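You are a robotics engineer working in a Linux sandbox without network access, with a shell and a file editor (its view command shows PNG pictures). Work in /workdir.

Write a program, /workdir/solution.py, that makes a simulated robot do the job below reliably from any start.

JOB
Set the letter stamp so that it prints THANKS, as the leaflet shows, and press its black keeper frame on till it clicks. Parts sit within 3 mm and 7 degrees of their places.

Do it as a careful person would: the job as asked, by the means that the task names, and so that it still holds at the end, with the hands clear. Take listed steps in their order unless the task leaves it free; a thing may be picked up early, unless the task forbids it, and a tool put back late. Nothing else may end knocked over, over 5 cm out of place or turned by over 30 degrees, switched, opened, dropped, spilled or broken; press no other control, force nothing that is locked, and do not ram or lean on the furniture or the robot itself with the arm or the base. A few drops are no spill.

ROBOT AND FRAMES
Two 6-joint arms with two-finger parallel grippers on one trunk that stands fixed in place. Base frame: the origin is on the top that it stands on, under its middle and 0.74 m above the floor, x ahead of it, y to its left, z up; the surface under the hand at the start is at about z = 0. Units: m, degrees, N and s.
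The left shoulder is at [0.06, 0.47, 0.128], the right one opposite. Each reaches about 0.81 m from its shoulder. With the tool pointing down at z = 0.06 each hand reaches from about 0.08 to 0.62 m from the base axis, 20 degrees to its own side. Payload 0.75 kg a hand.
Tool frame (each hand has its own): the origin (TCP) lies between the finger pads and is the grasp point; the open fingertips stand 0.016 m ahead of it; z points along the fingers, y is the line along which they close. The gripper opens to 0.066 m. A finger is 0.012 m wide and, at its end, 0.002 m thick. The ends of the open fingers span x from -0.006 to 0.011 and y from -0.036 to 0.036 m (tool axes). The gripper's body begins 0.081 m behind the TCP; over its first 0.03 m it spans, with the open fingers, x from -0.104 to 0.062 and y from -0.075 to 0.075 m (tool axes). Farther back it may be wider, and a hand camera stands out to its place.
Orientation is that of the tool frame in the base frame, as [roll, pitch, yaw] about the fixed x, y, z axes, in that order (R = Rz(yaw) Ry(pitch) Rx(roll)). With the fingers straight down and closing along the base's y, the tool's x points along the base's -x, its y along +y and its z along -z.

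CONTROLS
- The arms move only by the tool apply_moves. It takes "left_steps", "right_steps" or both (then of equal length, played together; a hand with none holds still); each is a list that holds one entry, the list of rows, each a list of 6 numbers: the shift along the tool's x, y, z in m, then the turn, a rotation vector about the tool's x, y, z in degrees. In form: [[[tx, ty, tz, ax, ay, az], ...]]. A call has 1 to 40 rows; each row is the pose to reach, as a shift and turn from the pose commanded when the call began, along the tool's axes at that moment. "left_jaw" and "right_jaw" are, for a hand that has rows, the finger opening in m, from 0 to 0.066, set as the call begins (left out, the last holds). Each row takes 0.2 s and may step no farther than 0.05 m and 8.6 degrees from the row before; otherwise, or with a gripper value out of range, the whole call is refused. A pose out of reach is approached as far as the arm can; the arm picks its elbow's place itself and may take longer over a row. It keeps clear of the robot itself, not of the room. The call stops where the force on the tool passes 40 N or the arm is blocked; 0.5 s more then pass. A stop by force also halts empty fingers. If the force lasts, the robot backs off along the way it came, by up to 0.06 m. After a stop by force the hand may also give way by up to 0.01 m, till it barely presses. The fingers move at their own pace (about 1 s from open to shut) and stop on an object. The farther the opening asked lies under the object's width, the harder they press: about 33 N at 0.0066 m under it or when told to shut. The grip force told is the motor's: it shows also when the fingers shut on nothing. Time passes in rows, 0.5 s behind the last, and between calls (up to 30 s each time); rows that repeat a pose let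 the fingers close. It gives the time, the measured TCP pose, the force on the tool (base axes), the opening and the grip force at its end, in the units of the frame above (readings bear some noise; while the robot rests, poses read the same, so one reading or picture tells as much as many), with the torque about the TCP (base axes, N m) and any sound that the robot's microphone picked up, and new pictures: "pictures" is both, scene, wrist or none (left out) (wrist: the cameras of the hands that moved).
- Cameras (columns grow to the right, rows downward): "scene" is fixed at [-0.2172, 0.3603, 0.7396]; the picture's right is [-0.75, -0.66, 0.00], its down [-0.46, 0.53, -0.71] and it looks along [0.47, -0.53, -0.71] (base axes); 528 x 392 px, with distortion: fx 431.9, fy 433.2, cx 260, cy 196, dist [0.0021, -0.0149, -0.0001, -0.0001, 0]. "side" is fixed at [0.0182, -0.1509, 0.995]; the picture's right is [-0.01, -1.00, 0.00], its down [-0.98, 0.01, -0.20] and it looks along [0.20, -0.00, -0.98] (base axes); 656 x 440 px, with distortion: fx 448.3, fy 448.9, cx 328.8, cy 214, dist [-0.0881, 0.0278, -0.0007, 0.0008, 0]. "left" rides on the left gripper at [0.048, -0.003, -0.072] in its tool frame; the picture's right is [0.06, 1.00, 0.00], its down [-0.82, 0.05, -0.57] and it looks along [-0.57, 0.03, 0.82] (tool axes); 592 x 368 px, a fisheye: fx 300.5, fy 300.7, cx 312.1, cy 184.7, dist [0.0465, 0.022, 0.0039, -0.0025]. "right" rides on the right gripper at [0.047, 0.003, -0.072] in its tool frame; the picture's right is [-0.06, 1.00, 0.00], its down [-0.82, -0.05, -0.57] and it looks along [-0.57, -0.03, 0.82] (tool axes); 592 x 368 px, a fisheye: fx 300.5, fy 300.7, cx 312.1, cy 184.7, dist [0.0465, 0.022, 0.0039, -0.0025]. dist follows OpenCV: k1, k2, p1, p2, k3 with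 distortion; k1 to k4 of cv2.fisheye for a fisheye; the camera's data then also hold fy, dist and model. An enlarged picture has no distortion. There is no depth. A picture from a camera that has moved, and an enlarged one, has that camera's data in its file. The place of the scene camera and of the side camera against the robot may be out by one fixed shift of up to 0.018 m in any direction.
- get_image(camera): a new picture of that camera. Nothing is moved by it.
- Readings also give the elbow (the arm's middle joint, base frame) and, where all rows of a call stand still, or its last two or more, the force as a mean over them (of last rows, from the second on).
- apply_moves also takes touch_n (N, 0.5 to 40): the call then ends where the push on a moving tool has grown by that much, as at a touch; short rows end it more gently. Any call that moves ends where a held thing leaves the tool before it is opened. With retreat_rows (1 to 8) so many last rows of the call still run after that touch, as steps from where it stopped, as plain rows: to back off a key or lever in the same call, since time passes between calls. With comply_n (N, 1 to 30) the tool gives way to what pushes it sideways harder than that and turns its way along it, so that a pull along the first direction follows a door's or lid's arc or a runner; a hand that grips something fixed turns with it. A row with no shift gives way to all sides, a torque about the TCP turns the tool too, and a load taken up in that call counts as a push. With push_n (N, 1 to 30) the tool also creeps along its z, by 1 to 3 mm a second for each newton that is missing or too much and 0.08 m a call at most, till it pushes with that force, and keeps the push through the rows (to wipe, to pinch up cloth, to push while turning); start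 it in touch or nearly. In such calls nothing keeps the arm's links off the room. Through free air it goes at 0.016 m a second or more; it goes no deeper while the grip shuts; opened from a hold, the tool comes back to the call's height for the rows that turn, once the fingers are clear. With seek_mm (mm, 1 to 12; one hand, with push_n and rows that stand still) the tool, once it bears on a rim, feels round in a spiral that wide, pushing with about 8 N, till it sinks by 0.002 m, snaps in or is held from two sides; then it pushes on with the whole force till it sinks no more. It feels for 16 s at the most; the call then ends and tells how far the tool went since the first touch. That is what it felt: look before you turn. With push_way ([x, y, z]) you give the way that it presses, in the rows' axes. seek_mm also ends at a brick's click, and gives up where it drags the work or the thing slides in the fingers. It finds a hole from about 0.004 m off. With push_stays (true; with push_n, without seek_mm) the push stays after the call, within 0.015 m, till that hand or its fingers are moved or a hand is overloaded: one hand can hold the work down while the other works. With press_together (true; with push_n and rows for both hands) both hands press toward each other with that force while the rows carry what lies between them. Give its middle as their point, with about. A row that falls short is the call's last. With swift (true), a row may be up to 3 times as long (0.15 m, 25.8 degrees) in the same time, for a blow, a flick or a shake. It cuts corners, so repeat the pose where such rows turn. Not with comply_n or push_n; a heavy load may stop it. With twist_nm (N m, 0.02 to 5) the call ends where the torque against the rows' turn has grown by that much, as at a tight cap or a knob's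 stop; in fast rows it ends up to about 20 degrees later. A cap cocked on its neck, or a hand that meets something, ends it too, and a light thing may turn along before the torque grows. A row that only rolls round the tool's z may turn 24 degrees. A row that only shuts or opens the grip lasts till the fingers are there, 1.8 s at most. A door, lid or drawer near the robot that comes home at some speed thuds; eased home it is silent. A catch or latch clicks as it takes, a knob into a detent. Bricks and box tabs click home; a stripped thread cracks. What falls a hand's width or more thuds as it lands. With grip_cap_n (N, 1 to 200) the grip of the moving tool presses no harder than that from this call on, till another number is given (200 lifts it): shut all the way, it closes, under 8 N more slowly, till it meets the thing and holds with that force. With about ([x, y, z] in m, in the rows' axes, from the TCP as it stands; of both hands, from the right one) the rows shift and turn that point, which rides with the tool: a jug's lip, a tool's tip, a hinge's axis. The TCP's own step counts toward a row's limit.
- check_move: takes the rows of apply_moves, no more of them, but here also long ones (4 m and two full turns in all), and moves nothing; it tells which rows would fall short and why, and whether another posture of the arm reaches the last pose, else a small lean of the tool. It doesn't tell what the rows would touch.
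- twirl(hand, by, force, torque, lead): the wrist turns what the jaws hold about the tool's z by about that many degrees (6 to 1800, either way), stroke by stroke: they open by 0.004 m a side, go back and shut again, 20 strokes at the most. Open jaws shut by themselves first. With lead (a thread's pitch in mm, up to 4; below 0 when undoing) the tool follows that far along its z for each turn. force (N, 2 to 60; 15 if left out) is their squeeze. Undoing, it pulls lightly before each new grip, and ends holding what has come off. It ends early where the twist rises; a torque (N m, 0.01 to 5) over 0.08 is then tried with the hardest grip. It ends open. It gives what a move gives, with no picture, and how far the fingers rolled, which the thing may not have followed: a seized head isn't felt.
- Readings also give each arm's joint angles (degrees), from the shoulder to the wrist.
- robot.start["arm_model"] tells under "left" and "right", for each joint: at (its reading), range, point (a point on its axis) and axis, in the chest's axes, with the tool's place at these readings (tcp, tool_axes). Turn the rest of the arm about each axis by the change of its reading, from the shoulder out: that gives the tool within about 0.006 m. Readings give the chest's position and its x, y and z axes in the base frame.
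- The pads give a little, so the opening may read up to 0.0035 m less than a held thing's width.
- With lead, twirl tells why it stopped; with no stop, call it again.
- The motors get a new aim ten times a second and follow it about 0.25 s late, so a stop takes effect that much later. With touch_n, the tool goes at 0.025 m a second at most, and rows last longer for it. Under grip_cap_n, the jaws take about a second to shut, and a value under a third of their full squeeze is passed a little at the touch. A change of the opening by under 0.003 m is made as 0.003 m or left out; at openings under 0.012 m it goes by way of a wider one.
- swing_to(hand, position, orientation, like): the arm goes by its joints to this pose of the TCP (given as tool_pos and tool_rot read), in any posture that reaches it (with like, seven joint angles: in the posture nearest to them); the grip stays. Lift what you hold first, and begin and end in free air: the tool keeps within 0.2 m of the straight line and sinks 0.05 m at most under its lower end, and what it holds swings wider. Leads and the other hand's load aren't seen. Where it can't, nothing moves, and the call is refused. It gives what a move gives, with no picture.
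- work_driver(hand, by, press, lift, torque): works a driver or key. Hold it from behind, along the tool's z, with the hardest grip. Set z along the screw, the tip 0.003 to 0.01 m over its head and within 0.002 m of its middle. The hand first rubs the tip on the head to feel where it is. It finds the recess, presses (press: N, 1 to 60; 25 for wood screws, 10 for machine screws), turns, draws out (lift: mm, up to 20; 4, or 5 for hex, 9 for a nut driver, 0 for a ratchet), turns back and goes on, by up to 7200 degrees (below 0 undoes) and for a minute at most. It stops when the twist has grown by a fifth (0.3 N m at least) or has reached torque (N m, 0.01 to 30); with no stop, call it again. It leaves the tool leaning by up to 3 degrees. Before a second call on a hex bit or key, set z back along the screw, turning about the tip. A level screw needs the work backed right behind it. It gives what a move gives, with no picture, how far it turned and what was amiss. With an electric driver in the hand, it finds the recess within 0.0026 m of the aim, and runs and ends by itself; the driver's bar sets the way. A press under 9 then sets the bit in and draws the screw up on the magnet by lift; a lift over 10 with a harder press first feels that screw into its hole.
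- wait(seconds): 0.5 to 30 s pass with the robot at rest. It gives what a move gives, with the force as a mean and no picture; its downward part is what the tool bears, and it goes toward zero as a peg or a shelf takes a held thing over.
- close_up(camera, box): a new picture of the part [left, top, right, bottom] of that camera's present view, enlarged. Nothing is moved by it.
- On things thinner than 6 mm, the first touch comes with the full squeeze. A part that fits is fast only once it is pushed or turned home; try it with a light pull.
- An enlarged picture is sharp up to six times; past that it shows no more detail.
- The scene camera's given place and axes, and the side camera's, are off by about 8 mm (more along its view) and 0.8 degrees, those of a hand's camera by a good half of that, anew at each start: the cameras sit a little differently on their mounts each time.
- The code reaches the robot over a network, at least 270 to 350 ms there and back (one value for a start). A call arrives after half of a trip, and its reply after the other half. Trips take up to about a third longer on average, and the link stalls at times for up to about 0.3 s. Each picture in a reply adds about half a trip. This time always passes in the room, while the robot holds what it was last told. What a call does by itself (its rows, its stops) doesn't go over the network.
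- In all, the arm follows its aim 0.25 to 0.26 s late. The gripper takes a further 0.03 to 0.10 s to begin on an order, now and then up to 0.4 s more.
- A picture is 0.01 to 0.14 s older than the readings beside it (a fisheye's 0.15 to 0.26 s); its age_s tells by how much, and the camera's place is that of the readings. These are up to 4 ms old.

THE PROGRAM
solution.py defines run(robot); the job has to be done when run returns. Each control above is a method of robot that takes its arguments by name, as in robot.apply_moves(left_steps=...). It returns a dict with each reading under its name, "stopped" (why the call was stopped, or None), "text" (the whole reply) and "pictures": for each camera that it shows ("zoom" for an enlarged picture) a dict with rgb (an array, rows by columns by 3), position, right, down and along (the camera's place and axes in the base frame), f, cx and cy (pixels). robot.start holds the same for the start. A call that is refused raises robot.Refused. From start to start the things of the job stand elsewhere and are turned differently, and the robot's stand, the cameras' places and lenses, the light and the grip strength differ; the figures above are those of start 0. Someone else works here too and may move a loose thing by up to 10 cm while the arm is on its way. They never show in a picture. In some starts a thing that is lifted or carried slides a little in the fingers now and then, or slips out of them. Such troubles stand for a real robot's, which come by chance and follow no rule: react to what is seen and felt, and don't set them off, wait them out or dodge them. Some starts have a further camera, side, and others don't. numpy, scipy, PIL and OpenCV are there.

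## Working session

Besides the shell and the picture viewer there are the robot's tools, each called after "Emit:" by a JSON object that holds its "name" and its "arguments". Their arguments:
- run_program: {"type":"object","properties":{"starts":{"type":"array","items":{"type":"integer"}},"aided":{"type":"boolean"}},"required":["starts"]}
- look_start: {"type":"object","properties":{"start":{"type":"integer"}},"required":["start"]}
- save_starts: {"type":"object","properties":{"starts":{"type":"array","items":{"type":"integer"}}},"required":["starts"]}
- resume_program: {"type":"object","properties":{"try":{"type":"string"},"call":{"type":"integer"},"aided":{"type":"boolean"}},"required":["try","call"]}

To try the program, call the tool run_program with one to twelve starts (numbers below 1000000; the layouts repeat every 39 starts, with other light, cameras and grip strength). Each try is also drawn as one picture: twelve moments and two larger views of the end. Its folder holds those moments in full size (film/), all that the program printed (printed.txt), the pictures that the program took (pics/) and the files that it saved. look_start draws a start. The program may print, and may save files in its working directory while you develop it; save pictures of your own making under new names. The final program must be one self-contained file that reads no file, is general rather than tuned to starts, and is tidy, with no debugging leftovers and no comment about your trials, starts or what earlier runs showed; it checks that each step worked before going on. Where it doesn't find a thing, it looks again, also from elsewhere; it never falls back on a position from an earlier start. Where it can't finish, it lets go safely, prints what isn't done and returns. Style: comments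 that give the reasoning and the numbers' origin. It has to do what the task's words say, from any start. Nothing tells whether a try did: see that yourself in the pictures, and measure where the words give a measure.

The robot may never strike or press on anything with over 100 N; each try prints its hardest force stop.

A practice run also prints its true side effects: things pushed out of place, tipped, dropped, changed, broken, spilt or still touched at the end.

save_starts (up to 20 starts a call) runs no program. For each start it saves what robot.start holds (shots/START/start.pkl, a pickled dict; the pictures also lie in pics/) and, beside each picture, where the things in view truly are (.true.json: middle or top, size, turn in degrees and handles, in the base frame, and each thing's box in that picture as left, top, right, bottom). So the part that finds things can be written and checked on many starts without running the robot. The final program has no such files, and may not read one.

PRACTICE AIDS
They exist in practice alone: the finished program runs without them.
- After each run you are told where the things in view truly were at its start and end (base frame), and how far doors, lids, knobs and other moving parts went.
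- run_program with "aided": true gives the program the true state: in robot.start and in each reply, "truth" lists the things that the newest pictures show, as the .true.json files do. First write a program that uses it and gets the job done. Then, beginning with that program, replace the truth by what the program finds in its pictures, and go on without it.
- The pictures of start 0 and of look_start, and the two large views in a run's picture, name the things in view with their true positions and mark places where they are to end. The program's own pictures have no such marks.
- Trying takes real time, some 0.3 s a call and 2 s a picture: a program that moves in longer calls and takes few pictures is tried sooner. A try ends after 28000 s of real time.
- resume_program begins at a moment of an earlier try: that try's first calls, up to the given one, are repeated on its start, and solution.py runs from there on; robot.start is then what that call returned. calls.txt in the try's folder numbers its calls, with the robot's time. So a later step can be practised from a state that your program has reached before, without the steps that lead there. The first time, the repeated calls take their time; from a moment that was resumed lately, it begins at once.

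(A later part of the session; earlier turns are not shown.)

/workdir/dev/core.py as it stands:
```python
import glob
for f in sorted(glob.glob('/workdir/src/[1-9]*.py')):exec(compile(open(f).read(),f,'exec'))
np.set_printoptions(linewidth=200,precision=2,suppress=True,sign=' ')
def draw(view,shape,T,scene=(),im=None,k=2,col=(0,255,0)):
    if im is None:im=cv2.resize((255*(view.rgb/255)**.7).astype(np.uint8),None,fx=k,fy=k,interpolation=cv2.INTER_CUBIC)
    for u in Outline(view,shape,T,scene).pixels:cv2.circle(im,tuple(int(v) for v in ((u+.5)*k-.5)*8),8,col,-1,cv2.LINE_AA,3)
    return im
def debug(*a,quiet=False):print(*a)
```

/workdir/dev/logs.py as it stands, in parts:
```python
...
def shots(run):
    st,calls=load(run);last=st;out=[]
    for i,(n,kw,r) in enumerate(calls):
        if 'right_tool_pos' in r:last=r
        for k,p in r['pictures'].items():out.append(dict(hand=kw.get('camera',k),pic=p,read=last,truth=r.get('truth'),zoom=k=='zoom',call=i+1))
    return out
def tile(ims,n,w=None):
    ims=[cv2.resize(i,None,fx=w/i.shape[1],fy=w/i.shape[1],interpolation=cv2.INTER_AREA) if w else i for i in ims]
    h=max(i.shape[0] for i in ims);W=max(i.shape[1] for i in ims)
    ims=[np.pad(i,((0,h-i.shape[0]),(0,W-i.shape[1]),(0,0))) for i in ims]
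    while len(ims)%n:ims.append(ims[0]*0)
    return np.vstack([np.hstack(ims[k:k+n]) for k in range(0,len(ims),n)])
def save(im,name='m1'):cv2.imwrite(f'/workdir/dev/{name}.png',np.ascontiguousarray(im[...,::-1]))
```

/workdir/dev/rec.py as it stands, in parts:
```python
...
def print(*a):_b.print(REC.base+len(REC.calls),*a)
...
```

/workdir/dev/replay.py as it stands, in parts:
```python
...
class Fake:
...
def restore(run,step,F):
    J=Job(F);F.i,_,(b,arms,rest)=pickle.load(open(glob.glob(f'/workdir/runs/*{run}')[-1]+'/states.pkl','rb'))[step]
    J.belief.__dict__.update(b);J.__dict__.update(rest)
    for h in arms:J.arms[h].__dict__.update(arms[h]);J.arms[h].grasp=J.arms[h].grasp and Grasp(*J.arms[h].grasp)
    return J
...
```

Emit:
{"name": "run_program", "arguments": {"starts": [65,95,118,120,122,123,124,126]}}

```text
start 65: the program ran to its end; ended at 448 s after 191 calls; force stops 0; side effects: none; picture: runs/019_start65/film.png
truly, at the start (base frame, m): maple stamp mount middle [0.119, 0.048, 0.016], turned 72.0 degrees; red letter block middle [0.176, 0.188, 0.015], turned -25.0 degrees; orange letter block middle [0.302, -0.038, 0.015], turned 177.0 degrees; yellow letter block middle [0.214, -0.007, 0.015], turned -124.0 degrees; green letter block middle [0.409, -0.011, 0.015], turned 98.0 degrees; blue letter block middle [0.411, 0.065, 0.015], turned -108.0 degrees; purple letter block middle [0.198, 0.12, 0.015], turned -98.0 degrees; black keeper frame middle [0.36, -0.06, 0.015], turned -90.0 degrees; teal letter block middle [0.303, -0.2, 0.015], turned -90.0 degrees; pink letter block middle [0.303, 0.14, 0.015], turned -90.0 degrees; treats chalkboard middle [0.375, 0.37, 0.072], turned -90.0 degrees; white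 ball finial middle [0.245, 0.322, 0.011], turned -90.0 degrees; leaflet middle [0.591, 0.056, 0.133], turned -94.0 degrees; white ball finial middle [0.245, 0.38, 0.011], turned -90.0 degrees; terrazzo sign foot middle [0.28, 0.54, 0.016], turned -90.0 degrees
truly, at the end (base frame, m): maple stamp mount middle [0.124, 0.044, 0.016], turned 73.0 degrees; red letter block middle [0.108, -0.009, 0.031], turned -107.0 degrees; orange letter block middle [0.114, 0.012, 0.031], turned 73.0 degrees; yellow letter block middle [0.121, 0.033, 0.031], turned -107.0 degrees; green letter block middle [0.127, 0.054, 0.031], turned 73.0 degrees; blue letter block middle [0.133, 0.075, 0.031], turned -107.0 degrees; purple letter block middle [0.14, 0.096, 0.031], turned -107.0 degrees; black keeper frame middle [0.124, 0.044, 0.028], turned 73.0 degrees; treats chalkboard middle [0.375, 0.37, 0.072], turned -90.0 degrees; white ball finial middle [0.245, 0.38, 0.011], turned -90.0 degrees; white ball finial middle [0.245, 0.322, 0.011], turned -90.0 degrees; terrazzo sign foot middle [0.28, 0.54, 0.016], turned -90.0 degrees; teal letter block middle [0.303, -0.2, 0.015], turned -90.0 degrees; pink letter block middle [0.303, 0.14, 0.015], turned -90.0 degrees; grooved post middle [0.317, 0.725, 0.08], turned 0.0 degrees; grooved post middle [0.253, 0.725, 0.08], turned 0.0 degrees
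38 slide [ 0.5 -0.2 -3.8  0.1 -0.6  0. ]
52 moved H [ 0.209 -0.066] 0.89
52 H: H has been moved
161 slide [ 0.3 -0.1 -5.3  0.7 -0.1 -0.3]
169 nudged [ 1.4  0.3  9.1 -0.2 -0.4  0. ]
177 after True [-0.3  0.   2.1 -0.1 -0.7  0.1]
186 # apply_moves {'heard': 'snap'}
187 pressed right -0.004 21 [1.1, 6.8, 24.3]
189 The stamp is set and its keeper has clicked.

start 95: the program ran to its end; ended at 705 s after 279 calls; force stops 0; side effects: none; picture: runs/019_start95/film.png
truly, at the start (base frame, m): maple stamp mount middle [0.138, 0.215, 0.016], turned 163.0 degrees; red letter block middle [0.424, -0.128, 0.015], turned 176.0 degrees; orange letter block middle [0.418, -0.254, 0.015], turned -127.0 degrees; yellow letter block middle [0.082, 0.097, 0.015], turned -4.0 degrees; green letter block middle [0.223, -0.168, 0.015], turned -180.0 degrees; blue letter block middle [0.421, -0.185, 0.015], turned -5.0 degrees; purple letter block middle [0.44, -0.034, 0.015], turned 51.0 degrees; black keeper frame middle [0.36, -0.06, 0.015], turned -90.0 degrees; pink letter block middle [0.303, 0.14, 0.015], turned -90.0 degrees; teal letter block middle [0.303, -0.2, 0.015], turned -90.0 degrees; treats chalkboard middle [0.375, 0.37, 0.072], turned -90.0 degrees; white ball finial middle [0.245, 0.322, 0.011], turned -90.0 degrees; leaflet middle [0.578, -0.013, 0.133], turned -90.0 degrees; white ball finial middle [0.245, 0.38, 0.011], turned -90.0 degrees
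truly, at the end (base frame, m): maple stamp mount middle [0.137, 0.213, 0.016], turned 163.0 degrees; red letter block middle [0.085, 0.23, 0.031], turned 163.0 degrees; orange letter block middle [0.106, 0.223, 0.031], turned -17.0 degrees; yellow letter block middle [0.126, 0.217, 0.031], turned 163.0 degrees; green letter block middle [0.147, 0.21, 0.031], turned 163.0 degrees; blue letter block middle [0.169, 0.203, 0.031], turned 163.0 degrees; purple letter block middle [0.19, 0.197, 0.031], turned 163.0 degrees; black keeper frame middle [0.137, 0.213, 0.028], turned 163.0 degrees; treats chalkboard middle [0.375, 0.37, 0.072], turned -90.0 degrees; white ball finial middle [0.245, 0.38, 0.011], turned -90.0 degrees; white ball finial middle [0.245, 0.322, 0.011], turned -90.0 degrees; terrazzo sign foot middle [0.28, 0.54, 0.016], turned -90.0 degrees; teal letter block middle [0.303, -0.2, 0.015], turned -90.0 degrees; pink letter block middle [0.303, 0.14, 0.015], turned -90.0 degrees; grooved post middle [0.317, 0.725, 0.08], turned 0.0 degrees; grooved post middle [0.253, 0.725, 0.08], turned 0.0 degrees
27 T right 3.5 [ 0.15 -0.05]
62 H right 3.3 [ 0.15 -0.05]
122 N right 3.0 [ 0.15 -0.05]
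158 K right 3.0 [ 0.15 -0.05]
168 slide [ 0.1  0.1  0.2  2.  -0.9 -0.6]
194 S right 4.3 [ 0.15 -0.05]
219 slide [ 1.1  0.1 -2.  -0.1  0.7 -0.1]
229 keeper left 3.8 
274 # apply_moves {'heard': 'snap'}
275 pressed left -0.004 29 [-0.5, -3.9, 23.0]
277 The stamp is set and its keeper has clicked.

start 118: the program ran to its end; ended at 538 s after 223 calls; force stops 0; side effects: none; picture: runs/019_start118/film.png
truly, at the start (base frame, m): maple stamp mount middle [0.153, -0.128, 0.016], turned -151.0 degrees; red letter block middle [0.292, -0.307, 0.015], turned 173.0 degrees; orange letter block middle [0.412, 0.11, 0.015], turned 78.0 degrees; yellow letter block middle [0.263, 0.0, 0.015], turned -140.0 degrees; green letter block middle [0.298, -0.104, 0.015], turned 72.0 degrees; blue letter block middle [0.375, -0.386, 0.015], turned 45.0 degrees; purple letter block middle [0.123, -0.033, 0.015], turned 147.0 degrees; black keeper frame middle [0.36, -0.06, 0.015], turned -90.0 degrees; pink letter block middle [0.303, 0.14, 0.015], turned -90.0 degrees; teal letter block middle [0.303, -0.2, 0.015], turned -90.0 degrees; leaflet middle [0.573, -0.082, 0.133], turned -90.0 degrees; treats chalkboard middle [0.375, 0.37, 0.072], turned -90.0 degrees; white ball finial middle [0.245, 0.322, 0.011], turned -90.0 degrees; white ball finial middle [0.245, 0.38, 0.011], turned -90.0 degrees
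truly, at the end (base frame, m): maple stamp mount middle [0.151, -0.126, 0.016], turned -152.0 degrees; red letter block middle [0.2, -0.101, 0.031], turned 28.0 degrees; orange letter block middle [0.18, -0.111, 0.031], turned 28.0 degrees; yellow letter block middle [0.161, -0.122, 0.031], turned 28.0 degrees; green letter block middle [0.141, -0.131, 0.031], turned -152.0 degrees; blue letter block middle [0.122, -0.141, 0.031], turned 28.0 degrees; purple letter block middle [0.103, -0.152, 0.031], turned -152.0 degrees; black keeper frame middle [0.151, -0.126, 0.028], turned -152.0 degrees; treats chalkboard middle [0.375, 0.37, 0.072], turned -90.0 degrees; white ball finial middle [0.245, 0.38, 0.011], turned -90.0 degrees; white ball finial middle [0.245, 0.322, 0.011], turned -90.0 degrees; terrazzo sign foot middle [0.28, 0.54, 0.016], turned -90.0 degrees; teal letter block middle [0.303, -0.2, 0.015], turned -90.0 degrees; pink letter block middle [0.303, 0.14, 0.015], turned -90.0 degrees; grooved post middle [0.317, 0.725, 0.08], turned 0.0 degrees; grooved post middle [0.253, 0.725, 0.08], turned 0.0 degrees
48 H left 3.0 [ 0.15 -0.05]
121 hold 0.67 0
139 hold 0.70 0
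218 # apply_moves {'heard': 'snap'}
219 pressed right 0.004 29 [1.3, 2.9, 24.5]
221 The stamp is set and its keeper has clicked.

start 120: the program ran to its end; ended at 458 s after 197 calls; force stops 0; side effects: none; picture: runs/019_start120/film.png
truly, at the start (base frame, m): maple stamp mount middle [0.212, -0.251, 0.016], turned -56.0 degrees; red letter block middle [0.181, 0.141, 0.015], turned -105.0 degrees; orange letter block middle [0.293, -0.001, 0.015], turned 153.0 degrees; yellow letter block middle [0.44, 0.011, 0.015], turned -142.0 degrees; green letter block middle [0.435, -0.08, 0.015], turned 94.0 degrees; blue letter block middle [0.359, -0.348, 0.015], turned -24.0 degrees; purple letter block middle [0.216, 0.069, 0.015], turned -105.0 degrees; black keeper frame middle [0.36, -0.06, 0.015], turned -90.0 degrees; pink letter block middle [0.303, 0.14, 0.015], turned -90.0 degrees; teal letter block middle [0.303, -0.2, 0.015], turned -90.0 degrees; leaflet middle [0.582, -0.063, 0.133], turned -92.0 degrees; white ball finial middle [0.245, 0.322, 0.011], turned -90.0 degrees; treats chalkboard middle [0.375, 0.37, 0.072], turned -90.0 degrees; white ball finial middle [0.245, 0.38, 0.011], turned -90.0 degrees
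truly, at the end (base frame, m): maple stamp mount middle [0.214, -0.25, 0.016], turned -56.0 degrees; red letter block middle [0.244, -0.296, 0.031], turned -56.0 degrees; orange letter block middle [0.232, -0.277, 0.031], turned 124.0 degrees; yellow letter block middle [0.219, -0.259, 0.031], turned -56.0 degrees; green letter block middle [0.207, -0.241, 0.031], turned -56.0 degrees; blue letter block middle [0.195, -0.223, 0.031], turned -56.0 degrees; purple letter block middle [0.183, -0.204, 0.031], turned 124.0 degrees; black keeper frame middle [0.214, -0.25, 0.028], turned 124.0 degrees; treats chalkboard middle [0.375, 0.37, 0.072], turned -90.0 degrees; white ball finial middle [0.245, 0.38, 0.011], turned -90.0 degrees; white ball finial middle [0.245, 0.322, 0.011], turned -90.0 degrees; terrazzo sign foot middle [0.28, 0.54, 0.016], turned -90.0 degrees; teal letter block middle [0.303, -0.2, 0.015], turned -90.0 degrees; pink letter block middle [0.303, 0.14, 0.015], turned -90.0 degrees; grooved post middle [0.317, 0.725, 0.08], turned 0.0 degrees; grooved post middle [0.253, 0.725, 0.08], turned 0.0 degrees
27 T right 2.3 
69 A right 2.4 
173 nudged [ 0.  -1.  12.3 -0.2 -0.2  0.1]
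176 hold 0.88 31
176 slide [ 0.1  0.   0.5  0.2 -3.8 -0.1]
192 # apply_moves {'heard': 'snap'}
193 pressed right 0.004 29 [-1.5, 0.6, 23.1]
195 The stamp is set and its keeper has clicked.

start 122: the program ran to its end; ended at 556 s after 217 calls; force stops 0; side effects: none; picture: runs/019_start122/film.png
truly, at the start (base frame, m): maple stamp mount middle [0.154, 0.076, 0.016], turned 48.0 degrees; red letter block middle [0.044, 0.109, 0.015], turned -108.0 degrees; orange letter block middle [0.154, -0.119, 0.015], turned -165.0 degrees; yellow letter block middle [0.257, 0.085, 0.015], turned -107.0 degrees; green letter block middle [0.224, -0.297, 0.015], turned 142.0 degrees; blue letter block middle [0.122, -0.229, 0.015], turned -150.0 degrees; purple letter block middle [0.236, -0.096, 0.015], turned 171.0 degrees; black keeper frame middle [0.31, -0.06, 0.015], turned -90.0 degrees; pink letter block middle [0.253, 0.14, 0.015], turned -90.0 degrees; leaflet middle [0.509, -0.049, 0.133], turned -77.0 degrees; teal letter block middle [0.253, -0.2, 0.015], turned -90.0 degrees; white ball finial middle [0.195, 0.322, 0.011], turned -90.0 degrees; treats chalkboard middle [0.325, 0.37, 0.072], turned -90.0 degrees; white ball finial middle [0.195, 0.38, 0.011], turned -90.0 degrees
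truly, at the end (base frame, m): maple stamp mount middle [0.153, 0.075, 0.016], turned 47.0 degrees; red letter block middle [0.191, 0.115, 0.031], turned 47.0 degrees; orange letter block middle [0.176, 0.099, 0.031], turned 47.0 degrees; yellow letter block middle [0.16, 0.083, 0.031], turned 47.0 degrees; green letter block middle [0.145, 0.067, 0.031], turned 47.0 degrees; blue letter block middle [0.131, 0.051, 0.031], turned 47.0 degrees; purple letter block middle [0.116, 0.035, 0.031], turned -133.0 degrees; black keeper frame middle [0.153, 0.075, 0.028], turned -133.0 degrees; treats chalkboard middle [0.325, 0.37, 0.072], turned -90.0 degrees; white ball finial middle [0.195, 0.38, 0.011], turned -90.0 degrees; white ball finial middle [0.195, 0.322, 0.011], turned -90.0 degrees; terrazzo sign foot middle [0.23, 0.54, 0.016], turned -90.0 degrees; teal letter block middle [0.253, -0.2, 0.015], turned -90.0 degrees; pink letter block middle [0.253, 0.14, 0.015], turned -90.0 degrees; leaflet middle [0.544, 0.63, 0.133], turned -90.0 degrees; grooved post middle [0.267, 0.725, 0.08], turned 0.0 degrees
145 nudged [-1.4 -1.4  0.  -0.2  0.6  0.1]
212 # apply_moves {'heard': 'snap'}
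213 pressed left 0.004 25 [0.3, 0.3, 22.5]
215 The stamp is set and its keeper has clicked.

start 123: the program ran to its end; ended at 450 s after 190 calls; force stops 0; side effects: none; picture: runs/019_start123/film.png
truly, at the start (base frame, m): maple stamp mount middle [0.151, -0.054, 0.016], turned -70.0 degrees; red letter block middle [0.282, -0.262, 0.015], turned -112.0 degrees; orange letter block middle [0.22, -0.339, 0.015], turned -10.0 degrees; yellow letter block middle [0.274, -0.144, 0.015], turned 35.0 degrees; green letter block middle [0.233, -0.071, 0.015], turned 62.0 degrees; blue letter block middle [0.21, -0.231, 0.015], turned 6.0 degrees; purple letter block middle [0.235, -0.005, 0.015], turned -85.0 degrees; black keeper frame middle [0.36, -0.06, 0.015], turned -90.0 degrees; treats chalkboard middle [0.375, 0.37, 0.072], turned -90.0 degrees; terrazzo sign foot middle [0.28, 0.54, 0.016], turned -90.0 degrees; white ball finial middle [0.245, 0.38, 0.011], turned -90.0 degrees; leaflet middle [0.594, 0.63, 0.133], turned -90.0 degrees; teal letter block middle [0.303, -0.2, 0.015], turned -90.0 degrees; grooved post middle [0.317, 0.725, 0.08], turned 0.0 degrees; white ball finial middle [0.245, 0.322, 0.011], turned -90.0 degrees; grooved post middle [0.253, 0.725, 0.08], turned 0.0 degrees
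truly, at the end (base frame, m): maple stamp mount middle [0.15, -0.054, 0.016], turned -69.0 degrees; red letter block middle [0.13, -0.003, 0.031], turned 111.0 degrees; orange letter block middle [0.138, -0.023, 0.031], turned -69.0 degrees; yellow letter block middle [0.146, -0.044, 0.031], turned 111.0 degrees; green letter block middle [0.154, -0.064, 0.031], turned -69.0 degrees; blue letter block middle [0.162, -0.084, 0.031], turned 111.0 degrees; purple letter block middle [0.17, -0.105, 0.031], turned 111.0 degrees; black keeper frame middle [0.15, -0.054, 0.028], turned -69.0 degrees; treats chalkboard middle [0.375, 0.37, 0.072], turned -90.0 degrees; white ball finial middle [0.245, 0.38, 0.011], turned -90.0 degrees; white ball finial middle [0.245, 0.322, 0.011], turned -90.0 degrees; terrazzo sign foot middle [0.28, 0.54, 0.016], turned -90.0 degrees; teal letter block middle [0.303, -0.2, 0.015], turned -90.0 degrees; pink letter block middle [0.303, 0.14, 0.015], turned -90.0 degrees; leaflet middle [0.553, -0.137, 0.133], turned -73.0 degrees; grooved post middle [0.317, 0.725, 0.08], turned 0.0 degrees
27 moved Y [ 0.309 -0.198] 0.95
185 # apply_moves {'heard': 'snap'}
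186 pressed right 0.004 25 [-1.9, -6.9, 23.8]
188 The stamp is set and its keeper has clicked.

start 124: the program ran to its end; ended at 544 s after 219 calls; force stops 0; side effects: none; picture: runs/019_start124/film.png
truly, at the start (base frame, m): maple stamp mount middle [0.294, -0.044, 0.016], turned -93.0 degrees; red letter block middle [0.299, -0.244, 0.015], turned -75.0 degrees; orange letter block middle [0.428, -0.105, 0.015], turned 72.0 degrees; yellow letter block middle [0.321, 0.072, 0.015], turned -6.0 degrees; green letter block middle [0.271, -0.334, 0.015], turned -105.0 degrees; blue letter block middle [0.174, -0.089, 0.015], turned 37.0 degrees; purple letter block middle [0.172, -0.175, 0.015], turned -132.0 degrees; black keeper frame middle [0.36, -0.06, 0.015], turned -90.0 degrees; treats chalkboard middle [0.375, 0.37, 0.072], turned -90.0 degrees; terrazzo sign foot middle [0.28, 0.54, 0.016], turned -90.0 degrees; white ball finial middle [0.245, 0.38, 0.011], turned -90.0 degrees; leaflet middle [0.594, 0.63, 0.133], turned -90.0 degrees; white ball finial middle [0.245, 0.322, 0.011], turned -90.0 degrees; grooved post middle [0.317, 0.725, 0.08], turned 0.0 degrees; grooved post middle [0.253, 0.725, 0.08], turned 0.0 degrees; teal letter block middle [0.303, -0.2, 0.015], turned -90.0 degrees
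truly, at the end (base frame, m): maple stamp mount middle [0.293, -0.043, 0.016], turned -93.0 degrees; red letter block middle [0.295, 0.011, 0.031], turned 87.0 degrees; orange letter block middle [0.294, -0.011, 0.031], turned 87.0 degrees; yellow letter block middle [0.293, -0.033, 0.031], turned 87.0 degrees; green letter block middle [0.292, -0.054, 0.031], turned 87.0 degrees; blue letter block middle [0.291, -0.076, 0.031], turned 87.0 degrees; purple letter block middle [0.29, -0.099, 0.031], turned 87.0 degrees; black keeper frame middle [0.293, -0.043, 0.028], turned -93.0 degrees; treats chalkboard middle [0.375, 0.37, 0.072], turned -90.0 degrees; white ball finial middle [0.245, 0.38, 0.011], turned -90.0 degrees; white ball finial middle [0.245, 0.322, 0.011], turned -90.0 degrees; terrazzo sign foot middle [0.28, 0.54, 0.016], turned -90.0 degrees; teal letter block middle [0.303, -0.2, 0.015], turned -90.0 degrees; pink letter block middle [0.303, 0.14, 0.015], turned -90.0 degrees; grooved post middle [0.317, 0.725, 0.08], turned 0.0 degrees; grooved post middle [0.253, 0.725, 0.08], turned 0.0 degrees
27 moved Y [ 0.297 -0.221] 0.88
27 moved Y [ 0.31  -0.194] 0.94
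59 H: the fingers closed to 0 mm on H
61 H: H is not where it was
64 moved H [ 0.472 -0.062] 0.85
107 nudged [ 1.3  0.7 -0.2  0.3 -0.5 -0. ]
193 hold 0.48 20
193 slide [ 0.  -0.  -4.2  0.1 -0.1  0. ]
214 # apply_moves {'heard': 'snap'}
215 pressed right 0.004 21 [2.3, 6.7, 23.4]
217 The stamp is set and its keeper has clicked.

start 126: the program ran to its end; ended at 486 s after 220 calls; force stops 0; side effects: none; picture: runs/019_start126/film.png
truly, at the start (base frame, m): maple stamp mount middle [0.126, -0.11, 0.016], turned -169.0 degrees; red letter block middle [0.353, -0.37, 0.015], turned 25.0 degrees; orange letter block middle [0.45, -0.157, 0.015], turned -97.0 degrees; yellow letter block middle [0.177, 0.026, 0.015], turned 47.0 degrees; green letter block middle [0.261, -0.131, 0.015], turned -120.0 degrees; blue letter block middle [0.263, -0.245, 0.015], turned -150.0 degrees; purple letter block middle [0.219, -0.216, 0.015], turned 23.0 degrees; black keeper frame middle [0.36, -0.16, 0.015], turned -90.0 degrees; grooved post middle [0.317, 0.625, 0.08], turned 0.0 degrees; leaflet middle [0.594, 0.53, 0.133], turned -90.0 degrees; treats chalkboard middle [0.375, 0.27, 0.072], turned -90.0 degrees; terrazzo sign foot middle [0.28, 0.44, 0.016], turned -90.0 degrees; grooved post middle [0.253, 0.625, 0.08], turned 0.0 degrees; teal letter block middle [0.303, -0.3, 0.015], turned -90.0 degrees; white ball finial middle [0.245, 0.28, 0.011], turned -90.0 degrees; leaflet middle [0.591, -0.158, 0.133], turned -86.0 degrees
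truly, at the end (base frame, m): maple stamp mount middle [0.126, -0.11, 0.016], turned -170.0 degrees; red letter block middle [0.18, -0.101, 0.031], turned 10.0 degrees; orange letter block middle [0.158, -0.105, 0.031], turned 10.0 degrees; yellow letter block middle [0.137, -0.109, 0.031], turned 10.0 degrees; green letter block middle [0.115, -0.112, 0.031], turned 10.0 degrees; blue letter block middle [0.093, -0.116, 0.031], turned 10.0 degrees; purple letter block middle [0.071, -0.12, 0.031], turned 10.0 degrees; black keeper frame middle [0.126, -0.11, 0.028], turned -170.0 degrees; treats chalkboard middle [0.375, 0.27, 0.072], turned -90.0 degrees; terrazzo sign foot middle [0.28, 0.44, 0.016], turned -90.0 degrees; teal letter block middle [0.303, -0.3, 0.015], turned -90.0 degrees; white ball finial middle [0.245, 0.28, 0.011], turned -90.0 degrees; white ball finial middle [0.245, 0.222, 0.011], turned -90.0 degrees; grooved post middle [0.317, 0.625, 0.08], turned 0.0 degrees; grooved post middle [0.253, 0.625, 0.08], turned 0.0 degrees; leaflet middle [0.594, 0.53, 0.133], turned -90.0 degrees
29 T: T is not where it was
31 moved T [ 0.402 -0.414] 0.95
65 hold 0.67 0
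99 hold 0.64 0
120 hold 0.66 0
126 hold 0.67 0
179 nudged [ 0.6  0.2 17.1 -0.  -0.1  0.1]
181 keeper: keeper did not go in
215 # apply_moves {'heard': 'snap'}
216 pressed right 0.004 29 [-0.5, -1.0, 23.4]
218 The stamp is set and its keeper has clicked.
```

View /workdir/runs/019_start65/film.png

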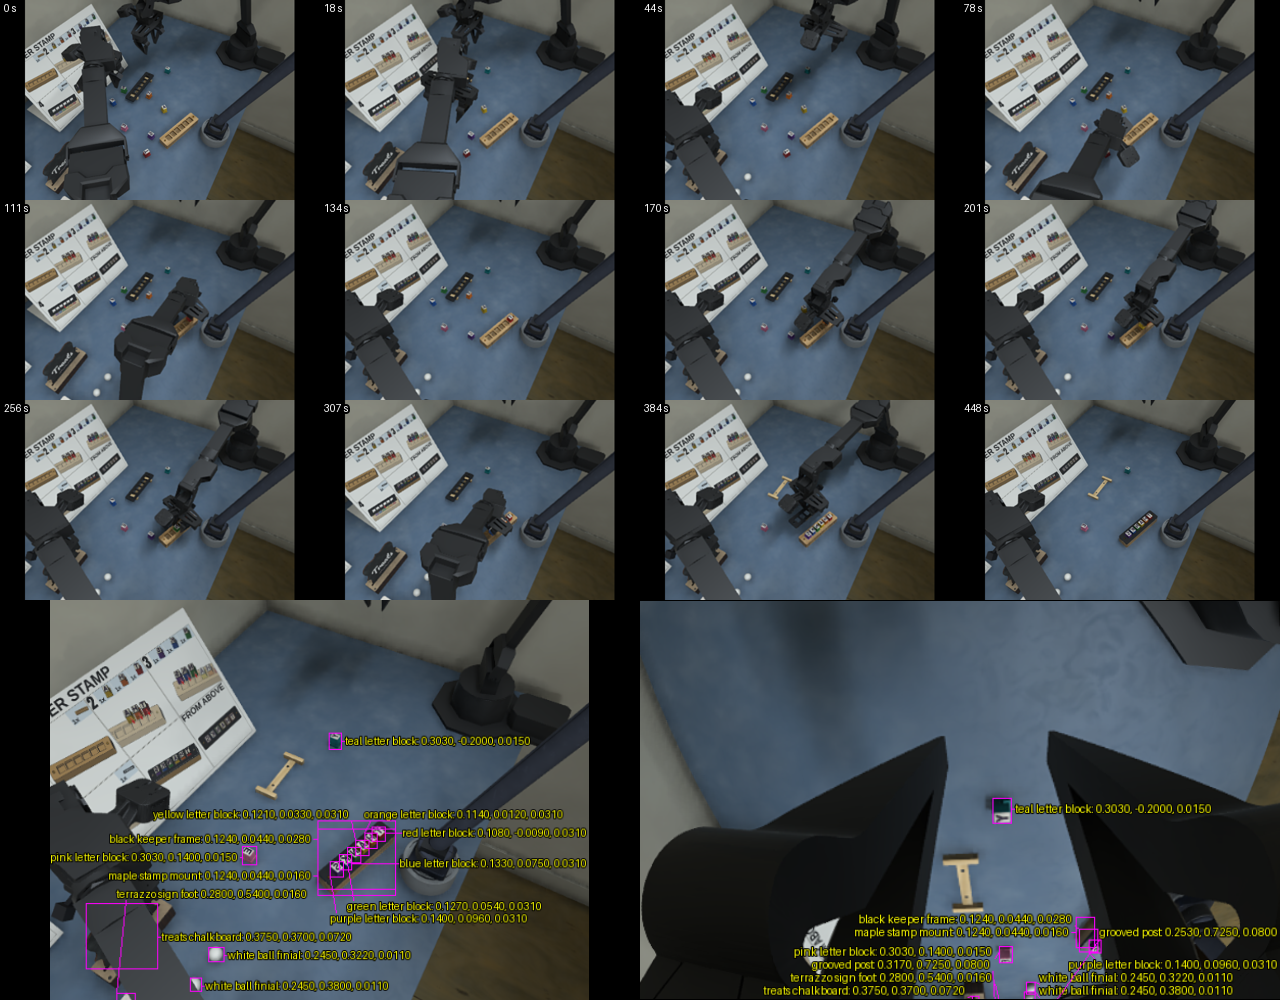

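```bash
cd /workdir && ls pics | head -30; ls runs/003_start6/pics | head -40; cat dev/logs.py
```

```text
000_left.json
000_left.png
000_right.json
000_right.png
000_scene.json
000_scene.png
000_side.json
000_side.png
001_zoom.json
001_zoom.png
002_zoom.json
002_zoom.png
003_zoom.json
003_zoom.png
004_zoom.json
004_zoom.png
005_zoom.json
005_zoom.png
006_zoom.json
006_zoom.png
007_zoom.json
007_zoom.png
008_zoom.json
008_zoom.png
009_zoom.json
009_zoom.png
010_zoom.json
010_zoom.png
import pickle,cv2,numpy as np,glob
def load(run):
    st,calls=pickle.load(open(glob.glob(f'/workdir/runs/*{run}')[-1]+'/calls.pkl','rb'))
    for n,kw,r in calls:
        for p in r['pictures'].values():p['rgb']=cv2.imdecode(p['rgb'],1)
    return st,calls
def shots(run):
    st,calls=load(run);last=st;out=[]
    for i,(n,kw,r) in enumerate(calls):
        if 'right_tool_pos' in r:last=r
        for k,p in r['pictures'].items():out.append(dict(hand=kw.get('camera',k),pic=p,read=last,truth=r.get('truth'),zoom=k=='zoom',call=i+1))
    return out
def tile(ims,n,w=None):
    ims=[cv2.resize(i,None,fx=w/i.shape[1],fy=w/i.shape[1],interpolation=cv2.INTER_AREA) if w else i for i in ims]
    h=max(i.shape[0] for i in ims);W=max(i.shape[1] for i in ims)
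    ims=[np.pad(i,((0,h-i.shape[0]),(0,W-i.shape[1]),(0,0))) for i in ims]
    while len(ims)%n:ims.append(ims[0]*0)
    return np.vstack([np.hstack(ims[k:k+n]) for k in range(0,len(ims),n)])
def save(im,name='m1'):cv2.imwrite(f'/workdir/dev/{name}.png',np.ascontiguousarray(im[...,::-1]))
```

```bash
cd /workdir/dev && python3 -c "
from logs import *
S=shots('019_start65')
ims=[cv2.imread(f)[...,::-1] for f in sorted(glob.glob('../pics/*zoom.png'))[:3]]
ims+=[s['pic']['rgb'] for s in S if 175<=s['call']<=180][:2]+[s['pic']['rgb'] for s in S if s['call']==32 or s['call']==36][:1]
save(tile(ims,3,500))"
```

```text
(no output)
```

View /workdir/dev/m1.png

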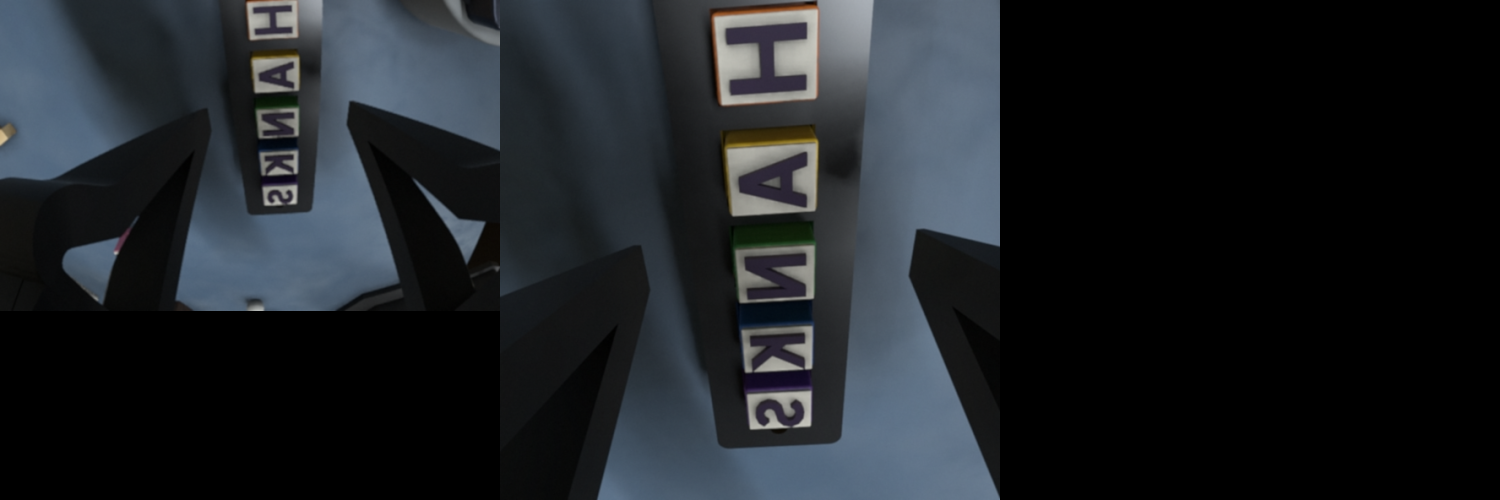

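```bash
cd /workdir/dev && python3 -c "
from logs import *
S=shots('019_start120')+shots('019_start123')
import replay as R
J=R.restore('019_start123','T',R.Fake('019_start123'))
big=[s for s in shots('019_start124') if not s['zoom']][:11]
ims=[cv2.imread(f)[...,::-1] for f in sorted(glob.glob('../runs/003_start6/pics/*zoom.png'))]
print(len(ims))
save(tile(ims[:12],4,370))"
```

```text
10
```

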